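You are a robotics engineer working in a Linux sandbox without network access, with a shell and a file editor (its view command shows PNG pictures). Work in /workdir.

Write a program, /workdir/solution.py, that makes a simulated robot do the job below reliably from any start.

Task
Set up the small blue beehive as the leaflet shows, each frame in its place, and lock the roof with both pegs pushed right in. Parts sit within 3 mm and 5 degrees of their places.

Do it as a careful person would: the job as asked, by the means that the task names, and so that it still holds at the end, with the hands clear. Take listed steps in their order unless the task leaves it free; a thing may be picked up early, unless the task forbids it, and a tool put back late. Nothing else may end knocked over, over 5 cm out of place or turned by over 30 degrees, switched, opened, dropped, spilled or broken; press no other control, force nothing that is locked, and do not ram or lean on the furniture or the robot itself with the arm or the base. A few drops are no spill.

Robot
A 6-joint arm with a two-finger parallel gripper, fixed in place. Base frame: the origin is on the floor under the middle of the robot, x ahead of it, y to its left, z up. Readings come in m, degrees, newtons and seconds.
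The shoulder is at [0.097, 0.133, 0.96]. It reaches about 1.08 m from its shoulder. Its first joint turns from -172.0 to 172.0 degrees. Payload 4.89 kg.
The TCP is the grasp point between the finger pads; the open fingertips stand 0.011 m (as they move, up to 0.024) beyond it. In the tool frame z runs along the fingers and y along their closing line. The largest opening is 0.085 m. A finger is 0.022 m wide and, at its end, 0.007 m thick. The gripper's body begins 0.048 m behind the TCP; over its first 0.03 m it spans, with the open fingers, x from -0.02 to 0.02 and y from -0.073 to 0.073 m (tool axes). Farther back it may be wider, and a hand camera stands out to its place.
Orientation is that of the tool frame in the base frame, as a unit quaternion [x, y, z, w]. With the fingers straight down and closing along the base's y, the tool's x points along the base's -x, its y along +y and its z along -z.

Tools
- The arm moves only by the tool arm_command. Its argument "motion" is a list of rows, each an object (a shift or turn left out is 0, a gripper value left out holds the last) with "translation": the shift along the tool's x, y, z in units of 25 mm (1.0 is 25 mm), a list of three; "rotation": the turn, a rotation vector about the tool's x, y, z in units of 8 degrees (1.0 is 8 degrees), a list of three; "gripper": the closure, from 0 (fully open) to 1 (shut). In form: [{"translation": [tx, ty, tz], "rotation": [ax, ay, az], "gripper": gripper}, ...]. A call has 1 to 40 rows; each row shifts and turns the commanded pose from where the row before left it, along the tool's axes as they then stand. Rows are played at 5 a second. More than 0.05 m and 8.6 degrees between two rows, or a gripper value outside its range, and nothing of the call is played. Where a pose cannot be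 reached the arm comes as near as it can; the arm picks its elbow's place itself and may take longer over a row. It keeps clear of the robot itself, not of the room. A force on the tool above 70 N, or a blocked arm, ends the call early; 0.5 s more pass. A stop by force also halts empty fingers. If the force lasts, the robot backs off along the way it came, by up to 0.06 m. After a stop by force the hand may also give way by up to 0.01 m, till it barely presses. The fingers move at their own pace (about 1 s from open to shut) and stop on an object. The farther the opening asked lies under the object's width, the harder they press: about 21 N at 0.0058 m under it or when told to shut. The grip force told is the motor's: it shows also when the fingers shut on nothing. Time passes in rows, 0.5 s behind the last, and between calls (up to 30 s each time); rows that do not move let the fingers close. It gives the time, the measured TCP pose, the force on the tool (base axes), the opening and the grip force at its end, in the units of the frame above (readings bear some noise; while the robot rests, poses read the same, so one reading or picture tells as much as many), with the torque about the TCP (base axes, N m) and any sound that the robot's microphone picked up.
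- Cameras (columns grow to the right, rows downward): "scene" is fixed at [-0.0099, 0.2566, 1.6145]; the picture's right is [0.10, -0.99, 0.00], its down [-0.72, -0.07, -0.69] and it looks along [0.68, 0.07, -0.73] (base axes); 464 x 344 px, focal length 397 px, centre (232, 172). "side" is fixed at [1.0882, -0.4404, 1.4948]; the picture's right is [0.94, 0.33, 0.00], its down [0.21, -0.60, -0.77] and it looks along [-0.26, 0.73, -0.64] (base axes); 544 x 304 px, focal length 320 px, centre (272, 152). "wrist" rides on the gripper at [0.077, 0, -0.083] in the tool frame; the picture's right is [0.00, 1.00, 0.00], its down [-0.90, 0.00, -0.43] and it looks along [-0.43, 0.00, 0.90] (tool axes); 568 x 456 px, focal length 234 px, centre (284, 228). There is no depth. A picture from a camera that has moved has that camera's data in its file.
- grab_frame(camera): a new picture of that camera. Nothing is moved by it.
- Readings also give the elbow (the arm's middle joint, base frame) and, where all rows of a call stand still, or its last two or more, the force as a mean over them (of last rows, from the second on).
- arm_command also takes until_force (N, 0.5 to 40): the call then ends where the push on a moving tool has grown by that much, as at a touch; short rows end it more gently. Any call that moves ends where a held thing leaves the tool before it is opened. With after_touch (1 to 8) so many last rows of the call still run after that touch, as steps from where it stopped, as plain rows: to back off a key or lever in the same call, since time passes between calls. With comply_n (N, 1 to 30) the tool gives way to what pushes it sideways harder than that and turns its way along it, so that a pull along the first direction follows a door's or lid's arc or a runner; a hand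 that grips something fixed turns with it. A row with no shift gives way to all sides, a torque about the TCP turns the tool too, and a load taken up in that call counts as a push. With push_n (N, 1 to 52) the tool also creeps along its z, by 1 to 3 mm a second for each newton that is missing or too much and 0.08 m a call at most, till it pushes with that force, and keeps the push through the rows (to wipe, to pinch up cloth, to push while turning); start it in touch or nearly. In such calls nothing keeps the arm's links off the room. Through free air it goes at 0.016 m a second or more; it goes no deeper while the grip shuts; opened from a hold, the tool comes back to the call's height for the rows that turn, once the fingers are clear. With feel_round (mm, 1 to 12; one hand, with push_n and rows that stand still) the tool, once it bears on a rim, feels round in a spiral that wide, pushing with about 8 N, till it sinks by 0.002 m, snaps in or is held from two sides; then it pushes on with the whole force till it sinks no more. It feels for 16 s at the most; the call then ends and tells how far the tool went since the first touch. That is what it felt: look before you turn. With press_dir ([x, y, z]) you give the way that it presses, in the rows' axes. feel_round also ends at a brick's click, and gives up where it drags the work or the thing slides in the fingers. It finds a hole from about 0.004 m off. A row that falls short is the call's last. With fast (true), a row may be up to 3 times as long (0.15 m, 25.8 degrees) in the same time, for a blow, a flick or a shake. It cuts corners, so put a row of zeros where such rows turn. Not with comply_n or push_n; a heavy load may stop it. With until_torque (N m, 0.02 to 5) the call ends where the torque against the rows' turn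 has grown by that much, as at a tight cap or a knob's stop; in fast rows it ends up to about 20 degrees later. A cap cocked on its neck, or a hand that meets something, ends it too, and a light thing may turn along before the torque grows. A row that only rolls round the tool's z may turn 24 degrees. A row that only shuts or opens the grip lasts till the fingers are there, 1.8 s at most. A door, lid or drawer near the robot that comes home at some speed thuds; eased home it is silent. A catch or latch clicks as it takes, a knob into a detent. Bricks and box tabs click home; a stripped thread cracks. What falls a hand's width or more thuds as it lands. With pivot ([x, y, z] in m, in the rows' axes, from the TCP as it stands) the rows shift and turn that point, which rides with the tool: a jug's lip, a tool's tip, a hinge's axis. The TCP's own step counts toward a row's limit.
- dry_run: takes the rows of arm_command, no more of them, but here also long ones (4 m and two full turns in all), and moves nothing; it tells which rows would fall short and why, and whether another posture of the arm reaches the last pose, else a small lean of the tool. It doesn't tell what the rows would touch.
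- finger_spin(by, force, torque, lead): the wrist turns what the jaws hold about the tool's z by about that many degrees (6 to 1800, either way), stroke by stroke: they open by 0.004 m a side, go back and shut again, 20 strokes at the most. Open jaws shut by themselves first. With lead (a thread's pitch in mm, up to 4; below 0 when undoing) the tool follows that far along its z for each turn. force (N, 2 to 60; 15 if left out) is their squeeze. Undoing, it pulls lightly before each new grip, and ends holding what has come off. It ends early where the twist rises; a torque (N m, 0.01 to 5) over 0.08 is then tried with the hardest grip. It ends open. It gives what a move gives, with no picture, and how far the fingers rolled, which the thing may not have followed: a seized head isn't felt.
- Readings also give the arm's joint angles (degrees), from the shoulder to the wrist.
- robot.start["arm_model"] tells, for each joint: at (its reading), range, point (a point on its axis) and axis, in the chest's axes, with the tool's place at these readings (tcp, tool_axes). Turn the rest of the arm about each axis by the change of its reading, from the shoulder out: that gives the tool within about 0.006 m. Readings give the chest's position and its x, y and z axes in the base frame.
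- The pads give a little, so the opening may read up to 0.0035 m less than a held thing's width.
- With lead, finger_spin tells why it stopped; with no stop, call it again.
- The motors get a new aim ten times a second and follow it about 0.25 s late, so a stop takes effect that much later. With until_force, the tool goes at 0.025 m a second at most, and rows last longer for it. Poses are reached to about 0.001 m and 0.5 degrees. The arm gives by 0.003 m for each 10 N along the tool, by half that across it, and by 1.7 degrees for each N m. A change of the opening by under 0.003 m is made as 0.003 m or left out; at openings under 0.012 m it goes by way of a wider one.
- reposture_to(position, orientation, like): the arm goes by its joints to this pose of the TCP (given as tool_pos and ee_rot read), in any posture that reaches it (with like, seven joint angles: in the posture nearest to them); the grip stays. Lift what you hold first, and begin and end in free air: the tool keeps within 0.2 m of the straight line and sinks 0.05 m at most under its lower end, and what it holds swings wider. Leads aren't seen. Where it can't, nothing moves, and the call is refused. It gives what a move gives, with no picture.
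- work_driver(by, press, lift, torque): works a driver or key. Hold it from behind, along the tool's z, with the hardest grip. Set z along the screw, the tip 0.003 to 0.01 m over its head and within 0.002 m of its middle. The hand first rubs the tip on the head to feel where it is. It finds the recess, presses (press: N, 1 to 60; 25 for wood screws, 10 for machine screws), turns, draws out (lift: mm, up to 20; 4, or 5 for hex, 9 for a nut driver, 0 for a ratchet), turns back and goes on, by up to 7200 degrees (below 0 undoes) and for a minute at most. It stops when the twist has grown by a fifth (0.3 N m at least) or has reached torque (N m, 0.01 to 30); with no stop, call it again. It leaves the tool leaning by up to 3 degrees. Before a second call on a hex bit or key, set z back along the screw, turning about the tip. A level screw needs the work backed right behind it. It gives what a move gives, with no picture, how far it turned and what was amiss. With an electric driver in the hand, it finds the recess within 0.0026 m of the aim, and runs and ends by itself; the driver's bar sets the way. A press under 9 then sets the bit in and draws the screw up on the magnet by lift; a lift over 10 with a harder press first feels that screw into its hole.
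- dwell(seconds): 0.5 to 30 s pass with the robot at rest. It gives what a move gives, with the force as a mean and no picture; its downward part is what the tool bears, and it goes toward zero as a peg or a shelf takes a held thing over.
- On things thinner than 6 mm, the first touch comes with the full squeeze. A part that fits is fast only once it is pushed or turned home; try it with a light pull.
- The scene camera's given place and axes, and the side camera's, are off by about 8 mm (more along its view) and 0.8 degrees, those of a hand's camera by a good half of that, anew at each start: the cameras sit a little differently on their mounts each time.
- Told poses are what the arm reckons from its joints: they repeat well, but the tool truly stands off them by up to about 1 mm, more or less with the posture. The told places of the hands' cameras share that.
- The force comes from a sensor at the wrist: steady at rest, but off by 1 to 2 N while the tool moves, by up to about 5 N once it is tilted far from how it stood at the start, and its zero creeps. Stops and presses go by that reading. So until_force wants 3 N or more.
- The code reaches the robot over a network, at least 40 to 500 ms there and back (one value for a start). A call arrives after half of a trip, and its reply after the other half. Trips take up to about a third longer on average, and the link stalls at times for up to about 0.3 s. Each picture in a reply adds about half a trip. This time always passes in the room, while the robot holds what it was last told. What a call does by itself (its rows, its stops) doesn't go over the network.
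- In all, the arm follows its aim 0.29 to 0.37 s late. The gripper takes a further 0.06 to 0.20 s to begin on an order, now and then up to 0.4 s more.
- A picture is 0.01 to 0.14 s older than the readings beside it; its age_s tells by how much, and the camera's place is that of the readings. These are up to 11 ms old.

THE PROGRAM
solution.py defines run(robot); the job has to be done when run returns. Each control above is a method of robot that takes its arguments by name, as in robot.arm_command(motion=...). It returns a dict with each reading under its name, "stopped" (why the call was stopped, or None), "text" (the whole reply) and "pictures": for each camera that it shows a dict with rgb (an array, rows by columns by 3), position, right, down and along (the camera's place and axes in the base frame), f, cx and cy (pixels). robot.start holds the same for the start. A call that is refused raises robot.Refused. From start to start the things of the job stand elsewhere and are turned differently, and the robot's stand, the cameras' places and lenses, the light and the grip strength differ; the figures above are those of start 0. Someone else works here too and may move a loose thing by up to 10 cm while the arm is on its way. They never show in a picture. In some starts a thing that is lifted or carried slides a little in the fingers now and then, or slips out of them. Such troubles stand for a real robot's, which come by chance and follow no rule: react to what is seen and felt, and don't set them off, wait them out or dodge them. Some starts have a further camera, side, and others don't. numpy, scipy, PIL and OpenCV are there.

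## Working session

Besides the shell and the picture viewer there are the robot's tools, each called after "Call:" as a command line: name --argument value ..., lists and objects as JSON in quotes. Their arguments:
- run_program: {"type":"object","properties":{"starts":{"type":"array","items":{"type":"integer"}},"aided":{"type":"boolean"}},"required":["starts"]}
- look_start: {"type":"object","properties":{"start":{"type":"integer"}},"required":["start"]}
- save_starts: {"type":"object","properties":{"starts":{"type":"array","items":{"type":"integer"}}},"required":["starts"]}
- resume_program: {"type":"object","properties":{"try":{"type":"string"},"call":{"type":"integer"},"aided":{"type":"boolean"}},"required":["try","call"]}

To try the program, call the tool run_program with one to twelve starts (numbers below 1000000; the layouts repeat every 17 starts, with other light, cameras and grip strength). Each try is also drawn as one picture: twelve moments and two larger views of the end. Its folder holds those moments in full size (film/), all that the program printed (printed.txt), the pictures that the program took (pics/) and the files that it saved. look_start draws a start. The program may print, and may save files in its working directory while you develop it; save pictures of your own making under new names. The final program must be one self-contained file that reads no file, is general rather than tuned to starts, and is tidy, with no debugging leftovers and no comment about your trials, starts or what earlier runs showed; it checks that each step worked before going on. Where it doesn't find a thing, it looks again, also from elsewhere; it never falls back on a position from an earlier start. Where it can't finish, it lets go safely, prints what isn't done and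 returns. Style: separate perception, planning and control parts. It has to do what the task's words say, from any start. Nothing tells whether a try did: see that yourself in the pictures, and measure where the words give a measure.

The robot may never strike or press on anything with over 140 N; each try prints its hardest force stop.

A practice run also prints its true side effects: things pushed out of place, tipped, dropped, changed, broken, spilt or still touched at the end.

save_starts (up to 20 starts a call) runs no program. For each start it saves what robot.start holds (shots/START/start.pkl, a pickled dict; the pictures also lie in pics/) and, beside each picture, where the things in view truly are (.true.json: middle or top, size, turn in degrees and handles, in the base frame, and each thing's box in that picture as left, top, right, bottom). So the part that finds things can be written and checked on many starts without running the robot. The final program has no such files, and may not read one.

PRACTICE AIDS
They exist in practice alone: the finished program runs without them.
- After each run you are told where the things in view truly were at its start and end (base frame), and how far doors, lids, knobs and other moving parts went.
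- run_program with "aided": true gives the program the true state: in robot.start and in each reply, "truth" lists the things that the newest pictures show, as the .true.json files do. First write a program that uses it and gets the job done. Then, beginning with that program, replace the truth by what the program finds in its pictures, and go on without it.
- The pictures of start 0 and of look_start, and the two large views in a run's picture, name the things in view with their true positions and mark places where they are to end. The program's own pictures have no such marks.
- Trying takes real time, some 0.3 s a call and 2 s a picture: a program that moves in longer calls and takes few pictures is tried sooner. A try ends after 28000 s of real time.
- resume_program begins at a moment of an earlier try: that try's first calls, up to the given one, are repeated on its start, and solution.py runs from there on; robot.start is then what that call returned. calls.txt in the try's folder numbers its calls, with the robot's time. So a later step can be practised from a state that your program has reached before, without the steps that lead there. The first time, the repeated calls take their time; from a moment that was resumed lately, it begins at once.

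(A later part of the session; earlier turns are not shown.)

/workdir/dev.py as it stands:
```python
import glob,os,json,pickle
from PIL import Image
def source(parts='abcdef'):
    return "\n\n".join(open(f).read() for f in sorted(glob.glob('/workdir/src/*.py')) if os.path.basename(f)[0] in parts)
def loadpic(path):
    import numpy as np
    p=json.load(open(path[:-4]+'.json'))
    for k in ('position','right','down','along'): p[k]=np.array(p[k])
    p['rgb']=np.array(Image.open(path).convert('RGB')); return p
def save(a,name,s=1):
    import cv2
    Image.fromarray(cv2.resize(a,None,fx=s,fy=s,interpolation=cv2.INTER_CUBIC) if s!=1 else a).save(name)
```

```bash
cd /workdir && cat src/b_shapes.py src/h_control.py; cat sm.py q7.py r1.py dbg.py
```

```text
# ======================================================================================
# Shapes
# ======================================================================================

def hive_shape():
    """Origin under the middle of the rim; x to the right and y to the back, as seen from the entrance."""
    shape = Shape(3)
    for side in (-1, 1):
        shape.solids += [box((side * 90, side * 102), (-67, 67), (12, 116)),
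                         box((-102, 102), (side * 61, side * 67), (12, 116)),
                         box((-102, 102), (side * 55, side * 67), (12, 98))]
        shape.edge((-102, side * 67, 116), (102, side * 67, 116), Z, side * Y, tag="rim")
        shape.edge((side * 102, -67, 116), (side * 102, 67, 116), Z, side * X, tag="rim")
        shape.edge((-90, side * 61, 116), (90, side * 61, 116), Z, -side * Y, tag="inside")
        shape.edge((side * 90, -61, 116), (side * 90, 61, 116), Z, -side * X, tag="inside")
        shape.edge((-82, side * 55, 98), (82, side * 55, 98), Z, -side * Y, tag="inside")
        for end in (-1, 1):
            shape.edge((side * 102, end * 67, 12), (side * 102, end * 67, 116), side * X, end * Y, tag="corner")
            for x in (12, 24, 48, 60):
                shape.edge((side * x, end * 55, 98), (side * x, end * 55, 103), -end * Y, -end * Y, tag="inside")
        shape.edge((side * 33, -67, 12), (side * 102, -67, 12), -Y, Z, Shape.CONCAVE, "foot")
        shape.ring((side * 54, -67, 86), -Y, 4.5, tag="hole")
        shape.solids += [box((side * 25.3, side * 32), (-80, -67), (12, 40)),
                         box((side * 19, side * 32), (-80, -77), (12, 40))]
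        shape.edge((side * 32, -80, 12), (side * 32, -80, 39.5), -Y, side * X, tag="guide")
        shape.edge((side * 19, -80, 12), (side * 19, -80, 39.5), -Y, -side * X, tag="guide")
        shape.edge((side * 32, -80, 40), (side * 32, -67, 40), Z, side * X, tag="guide")
        shape.edge((side * 19, -80, 12), (side * 32, -80, 12), -Y, Z, Shape.CONCAVE, "guide")
        shape.block(sorted((side * 102, side * 118)), (-50, 50), (56, 68), skip=("+-"[side > 0] + "x",), tag="wood")
    shape.block((-102, 102), (-100, 67), (0, 12), skip=("+y", "-z"), tag="wood")
    return shape.finish()


def frame_shape(kind):
    """Origin in the middle of the top; y along the top bar."""
    shape = Shape(3)
    if kind == "feeder":
        shape.block((-11, 11), (-60, 60), (-12, 0), skip=("-z",), tag="bar")
        shape.block((-11, 11), (-48, 48), (-85, -12), skip=("+z",), tag="body")
        shape.outline(rectangle(8, 45, -1), Z, "mark")
    else:
        shape.block((-11, 11), (-60, 60), (-12, 0), tag="bar")
        shape.block((-9, 9), (-48, 48), (-85, -12), skip=("+z",), tag="body")
    if kind == "honey":
        shape.outline(rectangle(7, 35, 0), Z, "mark")
    return shape.finish()


def rack_shape():
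    """The rack that the frames come in. Origin under its middle; x along the row of frames."""
    shape = Shape(4)
    for side in (-1, 1):
        shape.block((-115, 115), sorted((side * 55, side * 67)), (0, 85), skip=("-z",))
        shape.solids.append(box((-75, 75), (side * 55, side * 67), (85, 90)))
    return shape.finish()


def board_shape():
    """The board that the kit is laid out on. Origin in the middle of its top."""
    shape = Shape(8)
    shape.block((-420, 420), (-165, 165), (-12, 0), skip=("-z",))
    return shape.finish()


def gate_shape():
    shape = Shape(2)
    shape.block((-24, 24), (-4, 4), (0, 52), tag="plate")
    for side, x in itertools.product((-1, 1), (-11, 0, 11)):
        corners = np.array([(x + dx, 4 * side, z) for dx, z in ((-3, 2), (3, 2), (3, 10), (-3, 10))])
        shape.outline(corners, side * Y, "hole", Shape.FINE)
    return shape.finish()


def holder_shape():
    """The stand that the gate comes in, in the gate's frame. It also has a socket for the queen cage."""
    shape = Shape(3)
    shape.block((-29, 71), (-26, 26), (0, 22), skip=("-z", "+x"))
    shape.solids = [box((-29, 71), (-26, -4.5), (0, 22)), box((-29, 71), (4.5, 26), (0, 22)),
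                    box((-29, -25), (-26, 26), (0, 22)), box((25, 71), (-26, 26), (0, 22))]
    shape.block((71, 106), (-26, 26), (0, 40), skip=("-z",))
    shape.outline(rectangle(6, 16.2, 40, 89), Z, "socket")
    return shape.finish()


def crown_shape():
    shape = Shape(2.5)
    shape.plate(102, 67, (5, 11), "board")
    shape.outline(rectangle(6, 16, 11, -18), Z, "slot")
    shape.ring((72, 0, 11), Z, 10.5, tag="hole")
    shape.rod((23, 0, 17.5), (23, 0, 28.5), 10, (9.7, 9.7), "knob")
    shape.solids += [box((17, 29), (-6, 6), (11, 18)), box((-89, 89), (-60, 60), (0, 5))]
    return shape.finish()


def cork_shape():
    shape = Shape(2)
    shape.rod((0, 0, 9), (0, 0, 23), 14, (13.8, 13), "head")
    shape.rod((0, 0, 0), (0, 0, 9), 9.3, (8.5, None), "stub")
    return shape.finish()


def cork_section():
    """The outline that the cork shows from above when it lies on its side."""
    shape = Shape(2)
    shape.solids = cork_shape().solids
    shape.outline(np.array([(x * side, 0, z) for side in (1, -1)
                            for x, z in ((8.5, 0), (9.3, 9), (14, 9), (14, 23))[::side]]), Y)
    return shape.finish()


def cage_shape():
    shape = Shape(2)
    shape.block((-8, 8), (-18, 18), (40, 54), tag="head", inset=0.8)
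    shape.block((-5, 5), (-15, 15), (0, 40), skip=("+z",), tag="body")
    return shape.finish()


def peg_shape():
    """Origin on the axis, where the pin leaves the head; y along the pin."""
    shape = Shape(1.5)
    shape.block((-8, 8), (-24, 0), (-8, 8), tag="head", inset=1.5)
    shape.rod((0, 0, 0), (0, 18, 0), 3.7, (None, None), "pin")
    shape.ring((0, 21, 0), Y, 2, True, "pin")
    shape.solids.append(box((-2, 2), (18, 21), (-2, 2)))
    return shape.finish()


def roof_shape():
    shape = Shape(4)
    shape.block((-110, 110), (-75, 75), (0, 78), skip=("+z",), tag="wall")
    shape.solids.append(Solid(MM * np.array([(x, y, z) for x in (-114, 114)
                                             for y, z in ((-81, 78), (81, 78), (0, 100))])))
    for side in (-1, 1):
        slope = (0, side * 22, 81)
        shape.edge((-114, side * 81, 78), (114, side * 81, 78), slope, -Z, tag="top")
        for end in (-1, 1):
            shape.edge((end * 114, side * 81, 78), (end * 114, 0, 100), slope, end * X, tag="top")
        shape.ring((side * 54, -75, 11), -Y, 4.5, tag="front")
    shape.ring((0, -75, 50), -Y, 18, tag="front")
    shape.block((-50, 50), (-8, 8), (98, 118), tag="handle", inset=1.5)
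    return shape.finish()


WIDEST = 0.085
GRIPPER_BODY = box((-38, 38), (-43, 43), (-130, -78))
HAND_CAMERA = box((60, 92), (-46, 46), (-112, -76))
CAMERA_BRACKET = box((30, 60), (-15, 15), (-125, -95))


def fingertip(opening):
    """How far the fingertips stand beyond the TCP."""
    return -0.0329 + np.sqrt(0.0571 ** 2 - (opening / 2 - 0.006) ** 2)


@functools.cache
def hand_solids(millimetres):
    """The gripper at an opening, in the tool frame: pad, bracket and two links for each finger, then the palm."""
    half, tip = millimetres / 2, fingertip(millimetres * MM) / MM
    profiles = [
        (11, [(half, tip), (half + 7, tip), (half, tip - 38), (half + 7, tip - 38)]),
        (7.5, [(half + 7, tip - 5), (half + 14, tip - 7), (half + 7, tip - 45), (half + 15, tip - 45)]),
        (20, [(half + 2, tip - 46), (half + 7, tip - 41), (half + 14, tip - 45), (5, -80), (20, -84)]),
        (14, [(half + 7, tip - 45), (half + 25, tip - 44), (half + 31, tip - 52), (20, -88), (56 + 0.4 * half, -88)])]
    fingers = [Solid(MM * np.array([(sign * x, side * y, z) for y, z in profile for sign in (-1, 1)]))
               for side in (-1, 1) for x, profile in profiles]
    return fingers + [box((-30, 30), (-22, 22), (-90, -62))]
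# ======================================================================================
# Control
# ======================================================================================

ROW_SHIFT, ROW_TURN, MOST_ROWS = 0.025, 8.0, 40
AIM_SLACK = freedom(0.7, 0.35)
STILL = {"translation": [0.0, 0.0, 0.0]}
TALLEST = 125 * MM


class Mishap(Exception):
    """Something went otherwise than planned, and may be tried again."""


class DeadEnd(Exception):
    """The job cannot be finished."""


class Arm:
    """The arm and its gripper. Rows count from the pose last asked for, the aim, which the tool stands a little off."""

    def __init__(self, robot, bracket):
        self.robot = robot
        self.bracket = bracket
        self.mount = np.eye(4)
        self.aim = tool_pose(robot.start)
        self.note(robot.start)

    def note(self, reply):
        self.at = tool_pose(reply)
        self.opening = reply["gripper_width"]
        self.stopped = reply.get("stopped")

    def command(self, rows, **options):
        try:
            self.note(self.robot.arm_command(motion=rows, **options))
        except self.robot.Refused as refusal:
            self.aim = self.at
            raise Mishap(f"a move was refused: {refusal}") from None

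    def play(self, poses, **options):
        """Runs through the poses, a row for each, and comes to rest. Tells whether nothing stopped it."""
        path = [self.aim, *poses]
        steps = [untwist(inverse(a) @ b) for a, b in zip(path, poses)]
        rows = [{"translation": (step[:3] / ROW_SHIFT).tolist(), "rotation": (np.degrees(step[3:]) / ROW_TURN).tolist()}
                for step in steps] + [STILL] * 2
        for first in range(0, len(rows), MOST_ROWS):
            self.command(rows[first:first + MOST_ROWS], **options)
            if self.stopped:
                break
        self.aim = poses[-1]
        if self.stopped:
            self.aim = min((blend(a, b, share) for a, b in zip(path, poses) for share in np.linspace(0, 1, 6)),
                           key=lambda tool: gap(tool, self.at)[0])
        self.aim = self.at @ twist(np.clip(untwist(inverse(self.at) @ self.aim), -AIM_SLACK, AIM_SLACK))
        return not self.stopped

    def follow(self, legs, laden=False):
        """Follows a route, easing in and out of each leg. Tells whether it got to the end."""
        step, turn_step = (0.02, 4.0) if laden else (0.03, 5.2)
        poses = []
        for leg in legs:
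            shares = np.linspace(0, 1, int(max(leg.length / step, leg.angle / turn_step)) + 3)[1:]
            poses += [leg.along(share * share * (3 - 2 * share)) for share in shares]
        if not self.play(poses):
            return False
        distance, angle = gap(self.at, poses[-1])
        return distance < 4 * MM and angle < 2

    def feel(self, end, force, step=2 * MM):
        """Goes straight to a pose in short rows, unless the push on the tool grows by the force on the way."""
        return self.play(line(self.aim, end).poses(step, 1.0)[1:], until_force=force)

    def trim(self, end, axes, slack):
        """Poses are reached to a millimetre only: asks for others nearby until the tool is true along these axes."""
        for _ in range(4):
            miss = axes @ (end - self.at)[:3, 3]
            if np.linalg.norm(miss) < slack:
                break
            self.play([pose(miss @ axes) @ self.aim])

    def open(self, width):
        closure = float(np.clip(1 - width / WIDEST, 0, 1))
        self.command([{"gripper": closure}])

    def shut(self):
        self.open(0.0)

    def look(self):
        view = View(self.robot.grab_frame(camera="wrist")["pictures"]["wrist"])
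        self.at = view.told @ inverse(self.bracket)
        view.camera, view.tool, view.opening = view.told @ self.mount, self.at, self.opening
        return view


class Mover:
    """Moves the hand, and the part that it holds, by free ways among the things that are known."""

    def __init__(self, arm, planner, scene):
        self.arm, self.planner, self.scene = arm, planner, scene
        self.held, self.width, self.bumped = None, 0.0, False

    def load(self):
        return Load(self.arm.opening) if self.held is None else Load(self.width, self.held.shape, self.held.local)

    def holds(self):
        return self.held is not None and self.arm.opening > self.width - 5 * MM

    def check_hold(self):
        if self.held is not None and not self.holds():
            raise Mishap(f"the {self.held.kind} slipped out")

    def follow(self, legs):
        arrived = self.arm.follow(legs, self.held is not None)
        self.check_hold()
        if not arrived:
            raise Mishap("the arm did not get through")

    def feel(self, tool, force, step):
        """Goes straight towards a pose until something is touched. Tells how far the tool is still from it."""
        self.bumped |= not self.arm.feel(tool, force, step)
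        self.check_hold()
        return gap(self.arm.at, tool)[0]

    def reach(self, tool, force, step):
        """Goes straight to a pose, ready for a touch. Tells whether it got there. A single stop may be noise."""
        return any(self.feel(tool, force, step) < 2.5 * MM or not self.arm.stopped for _ in range(2))

    def travel(self, tool, unseen=()):
        """Goes to a pose by a free way; the empty hand keeps high if it can. Tells whether there was a way."""
        route = functools.partial(self.planner.route, self.arm.at, tool, self.load(),
                                  [*self.scene.bodies(self.held), *unseen])
        legs = (self.held is None and route([self.scene.blanket(TALLEST)])) or route()
        if legs:
            self.follow(legs)
        return bool(legs)

    def visit(self, point, distance, heading=0, lean=-15, height=TALLEST, shows=None):
        """A view of a point, taken from above everything of this height; None if there is no place for it."""
        unseen = [self.scene.blanket(height)]
        for tool in self.planner.viewpoints(point, distance, yaw_of(self.scene.bench) + 90 + heading, lean):
            if (self.planner.free(tool, self.load(), self.scene.bodies(self.held) + unseen) > 15 * MM
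                    and (shows is None or shows((tool @ self.planner.bracket)[:3, 3])) and self.travel(tool, unseen)):
                return self.arm.look()
        return None

    def back_off(self):
        """Draws the empty hand back from what it is at."""
        start = self.planner.standoff(self.arm.at, self.load(), self.scene.bodies())
        self.follow([line(self.arm.at, self.arm.at @ shift(z=-STANDOFF / 2) if start is None else start)])

    def release(self):
        """Opens the fingers a little. Gives the part that they held."""
        part, self.held = self.held, None
        part.attach(None)
        self.arm.open(self.width + 4 * MM)
        return part
"""summary of a run: python sm.py 019"""
import sys,glob,re
for d in sorted(glob.glob(f'runs/{sys.argv[1]}_start*'),key=lambda d:int(d.split('start')[1])):
    try: L=open(d+'/log.txt').read().split('\n')
    except OSError: continue
    if len(sys.argv)>2 and d.split('start')[1] not in sys.argv[2:]: continue
    print('#####',d); on=False
    for i,l in enumerate(L):
        if l.startswith('DROP') or l.startswith('!!'): on=True
        if on and re.search(r'^DROP|^!!|stray|refit|plan |let_go|gone',l):
            l=re.sub(r'v\[(\d+).*?(\d+)\]',r'v\1-\2',l); l=re.sub(r'(\d\.\d\d/\d+ )(\d\.\d\d/\d+ )(.*)',r'\1\2',l); l=re.sub(r'\.\d(?=[ \]])','',l).replace('-0 ','0 ')
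            print(i+1,l.strip()[:130])
        if 'let_go True' in l: on=False
import glob,re,collections,sys
import numpy as np
C=collections.defaultdict(collections.Counter); lefts=collections.defaultdict(list)
for f in sorted(sum((glob.glob(f'runs/{r}_*/log.txt') for r in sys.argv[1:]),[])):
    t=open(f).read()
    for blk in t.split('== ')[1:]:
        name=blk.split(' in ')[0].split(' on ')[0].split(' #')[0]
        if 'let_go' not in blk and 'does not go in' not in blk: continue
        n=blk.count('FAILED'); C[name][n]+=1
        if n>=3: print(f[5:16],name,n,[re.findall(r'left=\[(\S+) (\S+) (\S+)',l)[0] for l in blk.split('\n') if 'feel False' in l][:n])
for k,c in C.items(): print(k,sorted(c.items()))
from c2 import *
import sys
# truth offsets of the final parts relative to the hive
for f in sorted(glob.glob('runs/%s*/views.pkl'%sys.argv[1])):
    d=pickle.load(open(f,'rb')); last={}
    for r in d['views']:
        for o in r['truth'] or []:
            if o['name'] in ('hive body','hive roof','crown board','entrance gate','cork bung','queen cage'): last[o['name']]=o
    if 'hive body' not in last: continue
    H=truth_pose(last['hive body']); out=[]
    for n in ('hive roof','crown board','entrance gate','cork bung','queen cage'):
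        o=last[n]; p=apply(inverse(H),o['centre'])*1000
        out.append(f"{n[:5]} {p[0]:5.1f} {p[1]:5.1f} {p[2]:5.1f} y{o['yaw']:.0f} t{o['tilt']}")
    print(f[5:16],last['hive body']['yaw'],' | '.join(out))


# ---- development wrapper (not part of the final program)
import pickle, time, traceback
LOG=[]; VIEWS=[]; TRUTH={}
def log(*a): LOG.append(' '.join(str(x) for x in a))
def s6(t):
    d=untwist(t); return '['+' '.join('%.1f'%x for x in np.r_[d[:3]*1000,np.degrees(d[3:])])+']'
class Spy:
    def __init__(self,robot): self.r=robot; self.start=robot.start; self.Refused=robot.Refused; self.n=0; self.clock=0; self.last=None
    def __getattr__(self,name):
        def call(**k):
            r=getattr(self.r,name)(**k); self.n+=1; self.last=r; self.clock=r.get('clock',self.clock)
            if name=='arm_command' and (r.get('stopped') or 'sound' in r or 'heard' in r.get('text','')):
                log(f'   #{self.n} stopped={r.get("stopped")} F={np.round(r["force"],1)} M={np.round(r["moment"],2)} w={r["gripper_width"]}',{k:r[k] for k in r if 'sound' in k or 'heard' in k})
            return r
        return call
def wrap_method(cls,name,before=None,after=None):
    f=getattr(cls,name)
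    def g(self,*a,**k):
        c=before(self,*a,**k) if before else None
        r=f(self,*a,**k)
        if after: after(self,c,r,*a,**k)
        return r
    setattr(cls,name,g)
LASTFIT=[]
_fit=fit
def fit(*a,**k):
    r=_fit(*a,**k)
    if isinstance(r,Fit): LASTFIT.append(r)
    return r
def fits_text():
    t=' '.join(f'{f.support:.2f}/{f.count}' for f in LASTFIT[:9]); LASTFIT.clear(); return t
def _look(self,c,v):
    v.number=len(VIEWS)
    things=[(t.kind,t.at) for t in JOB.scene.things]
    VIEWS.append(dict(pic=self.robot.last['pictures']['wrist'],tool=v.tool,opening=v.opening,mount=self.mount,truth=self.robot.last.get('truth'),things=things,call=self.robot.n,tag=''))
wrap_method(Arm,'look',after=_look)
def _pre(self,thing,*a,**k): LASTFIT.clear(); return thing.at
def _vn(v): return [x.number for x in v] if isinstance(v,list) else v.number
for _n in ('track','track_held','track_placed','refit'):
    wrap_method(Scene,_n,_pre,lambda self,c,r,thing,v,*a,_n=_n: log(f'   {_n} {thing.kind} v{_vn(v)} {r if not isinstance(r,np.ndarray) else "firm" if r is a[0] else "SLID "+s6(inverse(a[0])@r)} d={s6(inverse(c)@thing.at)}',fits_text()))
wrap_method(Scene,'gone',_pre,lambda self,c,r,thing,v: log(f'   gone {thing.kind} v{v.number}',fits_text()) if r else None)
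wrap_method(Scene,'add_parts',lambda self,*a: list(self.things),lambda self,c,r,*a: log('   found',[(t.kind,s6(inverse(self.bench)@t.at)) for t in self.things if t not in c],'missing',self.missing()))
wrap_method(Scene,'stray',after=lambda self,c,r,kind,v,m: log(f'   stray {kind} v{_vn(v)} near',(apply(inverse(self.bench),m)[:2]*1000).round(),r and f'{(apply(inverse(self.bench),r.middle)*1000).round()} tilt {np.degrees(np.arccos(min(1,r.at[2,2]))):.0f}'))
wrap_method(Arm,'feel',after=lambda self,c,r,end,*a,**k: log(f'   #{self.robot.n} feel {r} left={s6(inverse(self.at)@end)} F={np.round(self.robot.last["force"],1)} M={np.round(self.robot.last["moment"],2)}') if not r or a[0]!=8 else None)
wrap_method(Arm,'follow',after=lambda self,c,r,legs,*a: log(f'   #{self.robot.n} follow {r} left={s6(inverse(self.at)@legs[-1].along(1))}') if not r or VERBOSE else None)
wrap_method(Arm,'trim',after=lambda self,c,r,end,axes,slack: log(f'   #{self.robot.n} trim n={self.robot.n-c[0]} from={c[1]} to={(axes@(end-self.at)[:3,3]*1000).round(2)}'),before=lambda self,end,axes,slack:(self.robot.n,(axes@(end-self.at)[:3,3]*1000).round(2)))
wrap_method(Arm,'shut',after=lambda self,c,r: log(f'   #{self.robot.n} shut {self.opening*1000:.1f}'))
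wrap_method(Job,'carry_out',before=lambda self,step: log(f'== {step.name} #{self.mover.arm.robot.n} t={self.mover.arm.robot.clock:.0f}'))
wrap_method(Job,'lock',before=lambda self: log(f'== lock #{self.mover.arm.robot.n} t={self.mover.arm.robot.clock:.0f}'))
wrap_method(Handling,'plan',after=lambda self,c,r,part,step: log('   plan',r and f'{r[1].name} z{r[1].place[2,2]:.1f} cost {r[0].cost:.1f} w{r[0].grip.width*1000:.0f} open{r[0].opening*1000:.0f} at {s6(inverse(self.scene.bench)@part.at)}'))
wrap_method(Fitter,'let_go',before=lambda self,step: self.mover.held,after=lambda self,c,r,step: log(f'   let_go {r is not None} off={s6(inverse(self.scene.parts(step.site)[0].at@step.place)@c.at)}'))
wrap_method(Fitter,'slide_in',after=lambda self,c,r,step,*n: log(f'   slide_in {step.kind} {n} FAILED') if not r else None)
wrap_method(Fitter,'push_home',after=lambda self,c,r,step: log(f'   push {r}'))
wrap_method(Fitter,'empty_hand',before=lambda self: log(f'   recover held={self.mover.held.kind} holds={self.mover.holds()} part',(apply(inverse(self.scene.bench),self.mover.held.middle)*1000).round()) if self.mover.held else None)
_print=print
import sys
def print(*a):
    log('!!',*a); _print(*a)
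    e=sys.exc_info()[1]
    if e is not None and not isinstance(e,(Mishap,DeadEnd)): log(traceback.format_exc()); _print('EXC',traceback.format_exc()[-700:])
wrap_method(Handling,'blocker',after=lambda self,c,r,part,step: log('   blocker',r.kind) if r else None)
VERBOSE=False
def run(robot):
    global JOB
    JOB=Job(Spy(robot)); t=time.time()
    try: JOB.run()
    except Exception: print(traceback.format_exc()[-900:])
    _print('real %.0fs cpu %.0fs'%(time.time()-t,time.process_time()))
    open('log.txt','w').write('\n'.join(LOG)+'\n')
    pickle.dump(dict(views=VIEWS,hive=JOB.scene.bench,mount=JOB.mover.arm.mount),open('views.pkl','wb'))
```

```bash
cd /workdir && grep -n "queen cage" runs/024_start94/log.txt | head -5; awk '/== queen cage/{f=1} f{print NR": "$0} /== roof/{if(f) exit}' runs/024_start94/log.txt | cut -c1-170 | head -120; cat c1.py; sed -n 1,80p d0.py
```

```text
1:   found [('roof', '[320.0 80.2 0.8 -0.1 -0.1 52.9]'), ('crown board', '[-270.2 -145.1 -0.0 0.0 -0.0 -0.0]'), ('feeder', '[-275.2 29.8 97.9 0.0 0.1 0.0]'), ('honey frame', '[-228.9 29.9 97.1 -0.0 0.0 -179.9]'), ('honey frame', '[-320.8 30.4 97.2 -0.0 -0.0 0.1]'), ('wax frame', '[-182.9 29.5 97.3 -0.0 -0.0 0.0]'), ('wax frame', '[-366.4 30.0 97.5 -0.0 -0.0 0.1]'), ('gate', '[297.7 -140.9 -0.2 0.0 -0.0 -1.4]'), ('queen cage', '[410.1 -185.1 0.3 -0.0 0.0 27.9]'), ('cork', '[250.6 -193.1 0.0 -0.0 0.0 -5.5]'), ('peg', '[167.0 -98.5 8.0 -0.0 -0.0 -177.2]'), ('peg', '[100.7 -164.9 8.1 0.0 0.0 122.4]'), ('rack', '[-274.9 30.9 0.1 -0.0 0.1 -0.2]'), ('holder', '[298.8 -140.2 -0.2 -0.0 -0.0 -0.5]')] missing []
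170:== queen cage in the slot #222 t=453
171:   plan queen cage in the slot z1.0 cost 0.0 w36 open50 at [410.1 -185.1 0.3 -0.0 0.0 27.9]
172:   track queen cage v[75] True d=[-0.4 -0.2 0.1 0.0 -0.0 0.4] 0.91/126
174:   track queen cage v[76] True d=[-0.3 0.0 0.2 0.0 0.0 0.1] 1.00/128
170: == queen cage in the slot #222 t=453
171:    plan queen cage in the slot z1.0 cost 0.0 w36 open50 at [410.1 -185.1 0.3 -0.0 0.0 27.9]
172:    track queen cage v[75] True d=[-0.4 -0.2 0.1 0.0 -0.0 0.4] 0.91/126
173:    #227 feel True left=[-0.0 1.3 0.1 0.1 -0.2 -0.3] F=[-0.5 -0.5  0.1] M=[ 0.1  -0.09  0.04]
174:    track queen cage v[76] True d=[-0.3 0.0 0.2 0.0 0.0 0.1] 1.00/128
175:    #229 feel True left=[-0.6 0.3 -0.1 0.1 -0.2 0.1] F=[-0.3 -0.4 -0.2] M=[ 0.06 -0.04  0.05]
176:    track queen cage v[77] True d=[-0.4 0.5 0.1 0.0 0.0 0.1] 0.75/128
177:    #231 shut 35.9
178:    #232 feel True left=[-0.7 0.8 -0.1 0.0 0.0 0.0] F=[ 0.   0.  -0.7] M=[ 0.03 -0.01  0.02]
179:    track_held queen cage v78 firm d=[-0.2 -0.1 -0.5 -0.0 -0.3 0.0] 0.93/102
180:    track hive v[78] None d=[0.0 0.0 0.0 0.0 0.0 0.0] 0.78/86
181:    track crown board v[78] True d=[-0.6 0.5 -0.1 -0.0 -0.0 0.3] 0.89/236
182:    track_held queen cage v79 firm d=[-0.0 0.1 0.0 0.0 -0.0 -0.0] 0.93/102
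183:    track hive v[79] None d=[0.0 0.0 0.0 0.0 0.0 0.0] 0.86/86
184:    track crown board v[79] True d=[0.0 -0.0 -0.4 0.0 -0.0 -0.1] 0.82/223
185:    #239 trim n=1 from=[0.08 1.  ] to=[-0.41  0.08]
186:    #240 stopped=stopped in row 33: the force on the tool changed by as much as was asked; the commanded pose now lies on the row's line, as far along as the tool got
187:    #240 feel False left=[-0.5 0.3 9.6 -0.3 -0.3 0.1] F=[ 0.1 -0.5  0.9] M=[ 0.12 -0.05  0.06]
188:    slide_in queen cage (0, 0, 0) FAILED
189:    track_held queen cage v80 firm d=[0.0 -0.0 0.0 -0.0 -0.0 0.0] 0.92/102
190:    track hive v[80] None d=[0.0 0.0 0.0 0.0 0.0 0.0] 0.74/86
191:    track crown board v[80] True d=[-0.0 -0.1 -0.0 0.0 -0.0 0.1] 0.79/223
192:    #247 trim n=4 from=[-0.69 -0.35] to=[-0.62 -0.28]
193:    #248 stopped=stopped in row 32: the force on the tool changed by as much as was asked; the commanded pose now lies on the row's line, as far along as the tool got
194:    #248 feel False left=[-0.9 0.3 8.7 -0.3 -0.3 0.1] F=[0.3 0.  0.8] M=[0.05 0.   0.03]
195:    slide_in queen cage (0, 0, 0) FAILED
196:    track_held queen cage v81 firm d=[0.0 -0.0 -0.0 -0.0 -0.0 -0.0] 0.94/102
197:    track hive v[81] None d=[0.0 0.0 0.0 0.0 0.0 0.0] 0.86/115
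198:    track crown board v[81] True d=[-0.1 0.1 -0.2 0.0 -0.0 -0.1] 0.77/223
199:    #252 trim n=1 from=[-0.37  0.55] to=[ 0.06 -0.44]
200:    #253 stopped=stopped in row 32: the force on the tool changed by as much as was asked; the commanded pose now lies on the row's line, as far along as the tool got
201:    #253 feel False left=[-0.8 0.1 9.9 -0.3 -0.3 0.1] F=[ 0.  -0.2  0.8] M=[ 0.1  -0.08  0.03]
202:    slide_in queen cage (1, 0, 0) FAILED
203:    track_held queen cage v82 firm d=[-0.0 0.0 0.0 0.0 0.0 0.0] 0.94/102
204:    track hive v[82] None d=[0.0 0.0 0.0 0.0 0.0 0.0] 0.88/86
205:    track crown board v[82] True d=[-0.2 0.0 0.0 0.0 -0.0 0.1] 0.80/224
206:    #256 trim n=0 from=[-0.25 -0.11] to=[-0.25 -0.11]
207:    #257 stopped=stopped in row 32: the force on the tool changed by as much as was asked; the commanded pose now lies on the row's line, as far along as the tool got
208:    #257 feel False left=[-1.3 0.1 9.8 -0.3 -0.3 0.0] F=[ 0.2 -0.1  0.5] M=[ 0.09 -0.03  0.04]
209:    slide_in queen cage (-1, 0, 0) FAILED
210:    track_held queen cage v83 firm d=[-0.0 -0.0 0.0 -0.0 0.0 -0.0] 0.93/102
211:    track hive v[83] None d=[0.0 0.0 0.0 0.0 0.0 0.0] 0.77/86
212:    track crown board v[83] True d=[0.2 -0.2 -0.1 0.0 -0.0 0.1] 0.78/222
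213:    #264 trim n=4 from=[-0.88  0.13] to=[-0.47  0.84]
214:    #265 stopped=stopped in row 32: the force on the tool changed by as much as was asked; the commanded pose now lies on the row's line, as far along as the tool got
215:    #265 feel False left=[-0.9 0.2 9.3 -0.3 -0.4 -0.1] F=[0.  0.1 0.3] M=[ 0.05 -0.05  0.03]
216:    slide_in queen cage (0, 1, 0) FAILED
217:    track_held queen cage v84 firm d=[0.0 0.0 -0.0 0.0 -0.0 -0.0] 0.95/102
218:    track hive v[84] None d=[0.0 0.0 0.0 0.0 0.0 0.0] 0.85/86
219:    track crown board v[84] True d=[-0.2 0.1 0.1 0.0 -0.0 -0.2] 0.79/223
220:    #269 trim n=1 from=[-0.72  0.34] to=[ 0.41 -0.23]
221:    #270 stopped=stopped in row 32: the force on the tool changed by as much as was asked; the commanded pose now lies on the row's line, as far along as the tool got
222:    #270 feel False left=[-0.8 0.4 9.1 -0.3 -0.4 0.1] F=[ 0.2 -0.1  0.8] M=[ 0.07 -0.04  0.03]
223:    slide_in queen cage (0, -1, 0) FAILED
224:    track_held queen cage v85 firm d=[0.0 -0.0 -0.0 -0.0 -0.0 0.0] 0.92/102
225:    track hive v[85] None d=[0.0 0.0 0.0 0.0 0.0 0.0] 0.81/86
226:    track crown board v[85] True d=[-0.2 -0.9 -0.0 0.0 -0.0 0.0] 0.77/222
227:    #273 trim n=0 from=[-0.05  0.35] to=[-0.05  0.35]
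228:    #274 stopped=stopped in row 31: the force on the tool changed by as much as was asked; the commanded pose now lies on the row's line, as far along as the tool got
229:    #274 feel False left=[-0.8 0.1 9.9 -0.3 -0.3 0.2] F=[-0.5 -0.3  0.6] M=[ 0.08 -0.11  0.03]
230:    slide_in queen cage (0, 0, 1) FAILED
231:    track_held queen cage v86 firm d=[0.0 0.0 0.0 0.0 -0.0 -0.0] 0.94/102
232:    track hive v[86] None d=[0.0 0.0 0.0 0.0 0.0 0.0] 0.87/86
233:    track crown board v[86] True d=[0.0 -0.2 0.0 0.0 -0.0 -0.1] 0.88/222
234:    #279 trim n=2 from=[-0.99  0.14] to=[-0.07 -0.07]
235:    #280 stopped=stopped in row 32: the force on the tool changed by as much as was asked; the commanded pose now lies on the row's line, as far along as the tool got
236:    #280 feel False left=[-0.9 0.2 9.9 -0.0 -0.3 -0.1] F=[-0.4 -0.3  0.5] M=[ 0.12 -0.09  0.02]
237:    slide_in queen cage (0, 0, -1) FAILED
238:    track_held queen cage v87 firm d=[-0.0 -0.0 0.0 -0.0 0.1 -0.0] 0.94/102
239:    track hive v[87] None d=[0.0 0.0 0.0 0.0 0.0 0.0] 0.84/86
240:    track crown board v[87] True d=[0.3 0.2 0.1 0.0 -0.0 0.1] 0.85/224
241:    #283 trim n=0 from=[-0.33  0.03] to=[-0.33  0.03]
242:    #284 stopped=stopped in row 32: the force on the tool changed by as much as was asked; the commanded pose now lies on the row's line, as far along as the tool got
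243:    #284 feel False left=[-0.7 -0.1 9.3 -0.1 -0.2 0.1] F=[-0.1 -0.3  0.6] M=[ 0.09 -0.06  0.02]
244:    slide_in queen cage (2, 0, 0) FAILED
245:    track_held queen cage v88 firm d=[0.0 0.0 -0.0 0.0 -0.0 0.0] 0.92/102
246:    track hive v[88] None d=[0.0 0.0 0.0 0.0 0.0 0.0] 0.78/86
247:    track crown board v[88] True d=[-0.9 -0.1 -0.1 0.0 -0.0 0.1] 0.86/220
248:    #288 trim n=1 from=[-0.78  0.24] to=[ 0.   -0.25]
249:    #289 stopped=stopped in row 4: the force on the tool changed by as much as was asked; the commanded pose now lies on the row's line, as far along as the tool got 
250:    #289 feel False left=[-1.4 0.2 49.2 -0.1 -0.2 0.0] F=[-0.2  0.   0.1] M=[ 0.05 -0.07  0.02]
251:    slide_in queen cage (-2, 0, 0) FAILED
252: !! queen cage in the slot: the queen cage does not go in
253:    recover held=queen cage holds=True part [-19.  -1. 154.]
254:    #291 feel True left=[-0.2 0.3 -0.5 -0.3 -0.2 0.1] F=[-0.1 -0.2 -0.3] M=[ 0.07 -0.03  0.02]
255:    #292 feel True left=[-0.9 -0.1 -0.4 -0.1 -0.2 0.1] F=[-0.4 -0.7 -0.4] M=[ 0.13 -0.05 -0.01]
256:    track_held queen cage v89 SLID [1.2 -0.2 -4.3 -0.1 -1.2 0.1] d=[1.5 -0.2 -3.9 -0.1 -0.9 0.0] 0.51/102 0.83/103 0.83/103 0.42/102
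257:    track_held queen cage v90 firm d=[0.1 -0.1 -0.1 -0.0 -0.1 0.0] 0.83/103 0.83/103 0.82/103 0.45/119
258:    #301 trim n=3 from=[-0.92  0.63] to=[ 0.03 -0.38]
259:    #302 stopped=stopped in row 21: the force on the tool changed by as much as was asked; the commanded pose now lies on the row's line, as far along as the tool got
260:    #302 feel False left=[-1.2 0.4 5.3 -0.0 -0.1 -0.1] F=[ 0.  -0.4  0.1] M=[ 0.11 -0.05  0.03]
261:    track queen cage v[91] True d=[-1.6 -0.3 0.1 0.0 0.0 0.4] 0.96/126
262:    let_go False off=[-1.6 -0.3 0.1 0.0 0.0 0.4]
263: == queen cage in the slot #305 t=634
264:    plan queen cage in the slot z1.0 cost 0.1 w16 open30 at [407.7 -186.4 0.8 0.0 0.0 28.8]
265:    track queen cage v[92] True d=[0.4 -0.2 -0.0 0.0 0.0 -0.4] 0.82/104
266:    #310 feel True left=[-1.0 0.2 -0.4 0.3 -0.3 -0.2] F=[-0.2 -0.5  0.1] M=[ 0.12 -0.02  0.  ]
267:    track queen cage v[93] True d=[0.1 0.3 0.0 0.0 0.0 -0.4] 0.87/108
268:    #312 feel True left=[-0.3 -0.2 -0.2 0.3 -0.3 0.2] F=[-0.4 -0.6  0.1] M=[ 0.13 -0.06  0.  ]
269:    track queen cage v[94] True d=[0.0 -0.1 0.0 0.0 -0.0 -0.1] 0.86/108
270:    #314 shut 15.9
271:    #315 feel True left=[-1.0 0.2 -0.4 0.0 0.0 0.0] F=[ 0.1 -0.5 -0.6] M=[ 0.1  -0.01 -0.01]
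272:    track_held queen cage v95 firm d=[0.0 -0.2 -0.0 -0.1 0.0 0.0] 0.85/80 0.94/78 0.94/78 0.92/78
273:    track hive v[95] True d=[-0.6 -0.6 -0.0 0.0 -0.0 0.2] 0.93/175
274:    track crown board v[95] True d=[0.7 0.6 0.4 -0.0 0.0 -0.4] 0.82/298
275:    track_held queen cage v96 firm d=[0.0 -0.1 -0.0 -0.0 0.0 0.0] 0.86/80 0.94/78 0.94/78 0.91/78
276:    track hive v[96] True d=[0.0 0.0 -0.1 0.0 -0.0 -0.0] 0.95/175
277:    track crown board v[96] True d=[-0.1 -0.1 0.3 -0.0 -0.0 0.1] 0.85/285
278:    #324 trim n=4 from=[0.96 0.26] to=[ 0.25 -0.16]
279:    #325 stopped=stopped in row 34: the force on the tool changed by as much as was asked; the commanded pose now lies on the row's line, as far along as the tool got
280:    #325 feel False left=[0.4 0.1 7.3 0.1 -0.3 -0.3] F=[-0.2 -0.5  0.3] M=[ 0.12 -0.07  0.02]
281:    track hive v[97] True d=[0.2 0.2 0.0 -0.0 0.0 0.0] 0.94/175
282:    track crown board v[97] True d=[-0.4 0.1 0.0 -0.0 0.0 -0.2] 0.87/282
283:    track_placed queen cage v[97] True d=[-1.3 -6.0 5.3 -4.8 1.1 -0.3] 0.60/67 1.00/67 0.97/69 0.97/69 0.82/73
284:    track hive v[97, 98, 99, 100] True d=[0.1 0.2 0.1 0.0 0.0 -0.1] 0.80/826
285:    track crown board v[97, 98, 99, 100] True d=[0.1 -0.4 0.2 0.0 -0.0 0.0] 0.79/1164
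286:    track_placed queen cage v[97, 98, 99, 100] True d=[0.8 6.1 -4.2 4.6 -1.4 0.2] 0.90/301
287:    let_go True off=[-0.5 -0.3 0.7 -0.2 -0.3 -0.1]
288: == roof on the hive #334 t=696
from d0 import *
def one(run,ks):
    d=pickle.load(open(f'runs/{run}/views.pkl','rb')); out=[]
    for k in ks:
        r=d['views'][k]; v=View(r['pic'],r['tool'],r['opening']); v.camera=v.told@d['mount']; v.truth=r['truth']; v.things=r['things']; v.call=r['call']; out.append(v)
    return out,d['hive']
if __name__=='__main__':
    vs,H=one('014_start0',[87,89,90])
    ims=[crop(v,apply(H,(x,-0.08,0.086)),50,4) for v,x in zip(vs,(0.054,0.054,0.0))]
    vs,H=one('014_start9',[77,78,79])
    ims+=[crop(v,apply(H,(0.022,0.258,0.08)),100,2) for v in vs]
    tile(ims,'v/a.png',3)
import numpy as np, pickle, cv2, time, json, glob
from dev import *
exec(source('abcdefghi'))
def wrap(d): return (d+180.0)%360.0-180.0
np.set_printoptions(precision=2,suppress=True,linewidth=160)
def load(run):
    d=pickle.load(open(f'runs/{run}/views.pkl','rb')); out=[]
    for r in d['views']:
        v=View(r['pic'],r['tool'],r['opening']); v.camera=v.told@d['mount']; v.tag=r['tag']; v.truth=r['truth']; out.append(v)
    return out,d['hive']
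def tile(ims,name,cols=2,s=1):
    h=max(i.shape[0] for i in ims); w=max(i.shape[1] for i in ims)
    ims=[np.pad(i,((0,h-i.shape[0]),(0,w-i.shape[1]),(0,0))) for i in ims]
    while len(ims)%cols: ims.append(ims[0]*0)
    a=np.vstack([np.hstack(ims[k:k+cols]) for k in range(0,len(ims),cols)])
    Image.fromarray(cv2.resize(a,None,fx=s,fy=s,interpolation=cv2.INTER_AREA if s<1 else cv2.INTER_CUBIC)).save(name)
def overlay(v,items,s=3,crop=None,bodies=()):
    im=cv2.resize(v.rgb,None,fx=s,fy=s,interpolation=cv2.INTER_CUBIC); allp=[]
    for shape,at in items:
        idx,px,n=edge_points(v,shape,at,bodies); allp.append(px)
        for p in px: cv2.circle(im,tuple(np.round(((p+0.5)*s-0.5)*4).astype(int)),3,(255,0,0),-1,cv2.LINE_AA,2)
    if crop is not None and len(np.vstack(allp)):
        px=np.vstack(allp); lo=np.maximum((px.min(0)-crop)*s,0).astype(int); hi=((px.max(0)+crop)*s).astype(int); im=im[lo[1]:hi[1],lo[0]:hi[0]]
    return im
def show6(t): d=untwist(t); return np.r_[d[:3]*1000,np.degrees(d[3:])]
RUNS=[f'009_start{k}' for k in (0,2,3,5,6,9,11,14,16)]
NAMES={'red-marked honey frame':'honey','pale wax frame':'wax','frame feeder':'feeder','entrance gate':'gate','crown board':'crown','queen cage':'cage','cork bung':'cork','hive roof':'roof','roof peg':'peg','hive body':'hive'}
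def truth_pose(o):
    n=NAMES.get(o['name']); c=flat_pose(*o['centre'],o['yaw'])
    if n in('honey','wax','feeder'): return c@shift(z=0.0425)
    if n=='gate': return c@shift(z=-0.026)
    if n=='crown': return c@shift(z=-0.0145)
    if n=='cage': return c@turn(Y,o['tilt'])@shift(z=-0.027)
    if n=='cork': return c@shift(z=-0.0115)
    if n=='roof': return c@shift(z=-0.059)
    if n=='peg': return c@shift(y=0.0015)
    if n=='hive': return c@shift(0,0.0165,-0.058)
def truths(vs):
    d={}
    for v in vs:
        for o in v.truth or []:
            if o['name'] in NAMES: d[(o['name'],tuple(o['centre']))]=o
    return [(NAMES[o['name']],truth_pose(o),o) for o in d.values()]
def loadrun(run):
    d=pickle.load(open(f'runs/{run}/views.pkl','rb')); out=[]
    for r in d['views']:
        v=View(r['pic'],r['tool'],r['opening']); v.camera=v.told@d['mount']; v.truth=r['truth']; v.things=r['things']; v.call=r['call']; out.append(v)
    return out,d['hive']
ALL=dict(SHAPES,hive=HIVE,board=BOARD,rack=RACK,holder=HOLDER)
def edge_report(shape,items,reach=2.5):
    acc={}
    for v,at,bodies in items:
        idx,px,n=edge_points(v,shape,at,bodies)
        if len(idx)<3: continue
        e=shape.edges[idx]; miss,clear=nearest_edges(v,px,n,e,reach); cr=crowded(px,n,e)
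        terms=motion_terms(v,apply(at,shape.points[idx]),n)@at[:3,:3]*MM
        for k in np.unique(e):
            m=(e==k)&(clear>0.4)&~cr
            if m.sum()>=2: acc.setdefault(k,[]).append((terms[m],miss[m]))
    for k,l in sorted(acc.items()):
        if shape.kinds[shape.edges==k][0]==2: continue
        A=np.vstack([a for a,b in l]); b=np.concatenate([b for a,b in l]); w0=np.concatenate([np.full(len(b),1/len(b)) for a,b in l]); x=np.zeros(3)
        for it in range(8):
            w=w0/(1+((b-A@x)/0.5)**2); N=A.T@(A*w[:,None])/0.3**2+np.eye(3)/9; x=np.linalg.solve(N,A.T@(w*b)/0.3**2)
        p=shape.points[shape.edges==k].mean(0)*1000; t=shape.tangents[shape.edges==k][0]
        print(f'{k:3d} {shape.tags[k]:8s} dir {"xyz"[np.abs(t).argmax()]} at',p,'->',p+x,'sd',np.sqrt(np.diag(np.linalg.inv(N))),len(l),'rms %.2f'%np.median(np.abs(b-A@x)))
KIND={'red-marked honey frame':'honey frame','pale wax frame':'wax frame','frame feeder':'feeder','entrance gate':'gate','crown board':'crown board','queen cage':'queen cage','cork bung':'cork','hive roof':'roof','roof peg':'peg','hive body':'hive'}
def truth_of(v,kind,near):
    os_=[o for o in v.truth or [] if KIND.get(o['name'])==kind]
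    return min(os_,key=lambda o:np.linalg.norm(np.array(o['centre'])-near),default=None)
def believed(vs,k,kind,near=None):
    """pose of the thing after view k was used (the one nearest to the tool)"""
    v=vs[min(k+1,len(vs)-1)]; near=vs[k].tool[:3,3] if near is None else near
    return min((at for n,at in v.things if n==kind),key=lambda at:np.linalg.norm(at[:3,3]-near))
def crop(v,point,half=60,s=4,items=(),bodies=()):
    im=overlay(v,items,s,bodies=bodies); c=v.project(np.array([point]))[0][0]
    im=np.pad(im,((half*s,)*2,(half*s,)*2,(0,0))); x,y=(np.clip(c,0,(v.width,v.height))*s).astype(int)
    return im[y:y+2*half*s,x:x+2*half*s]
```

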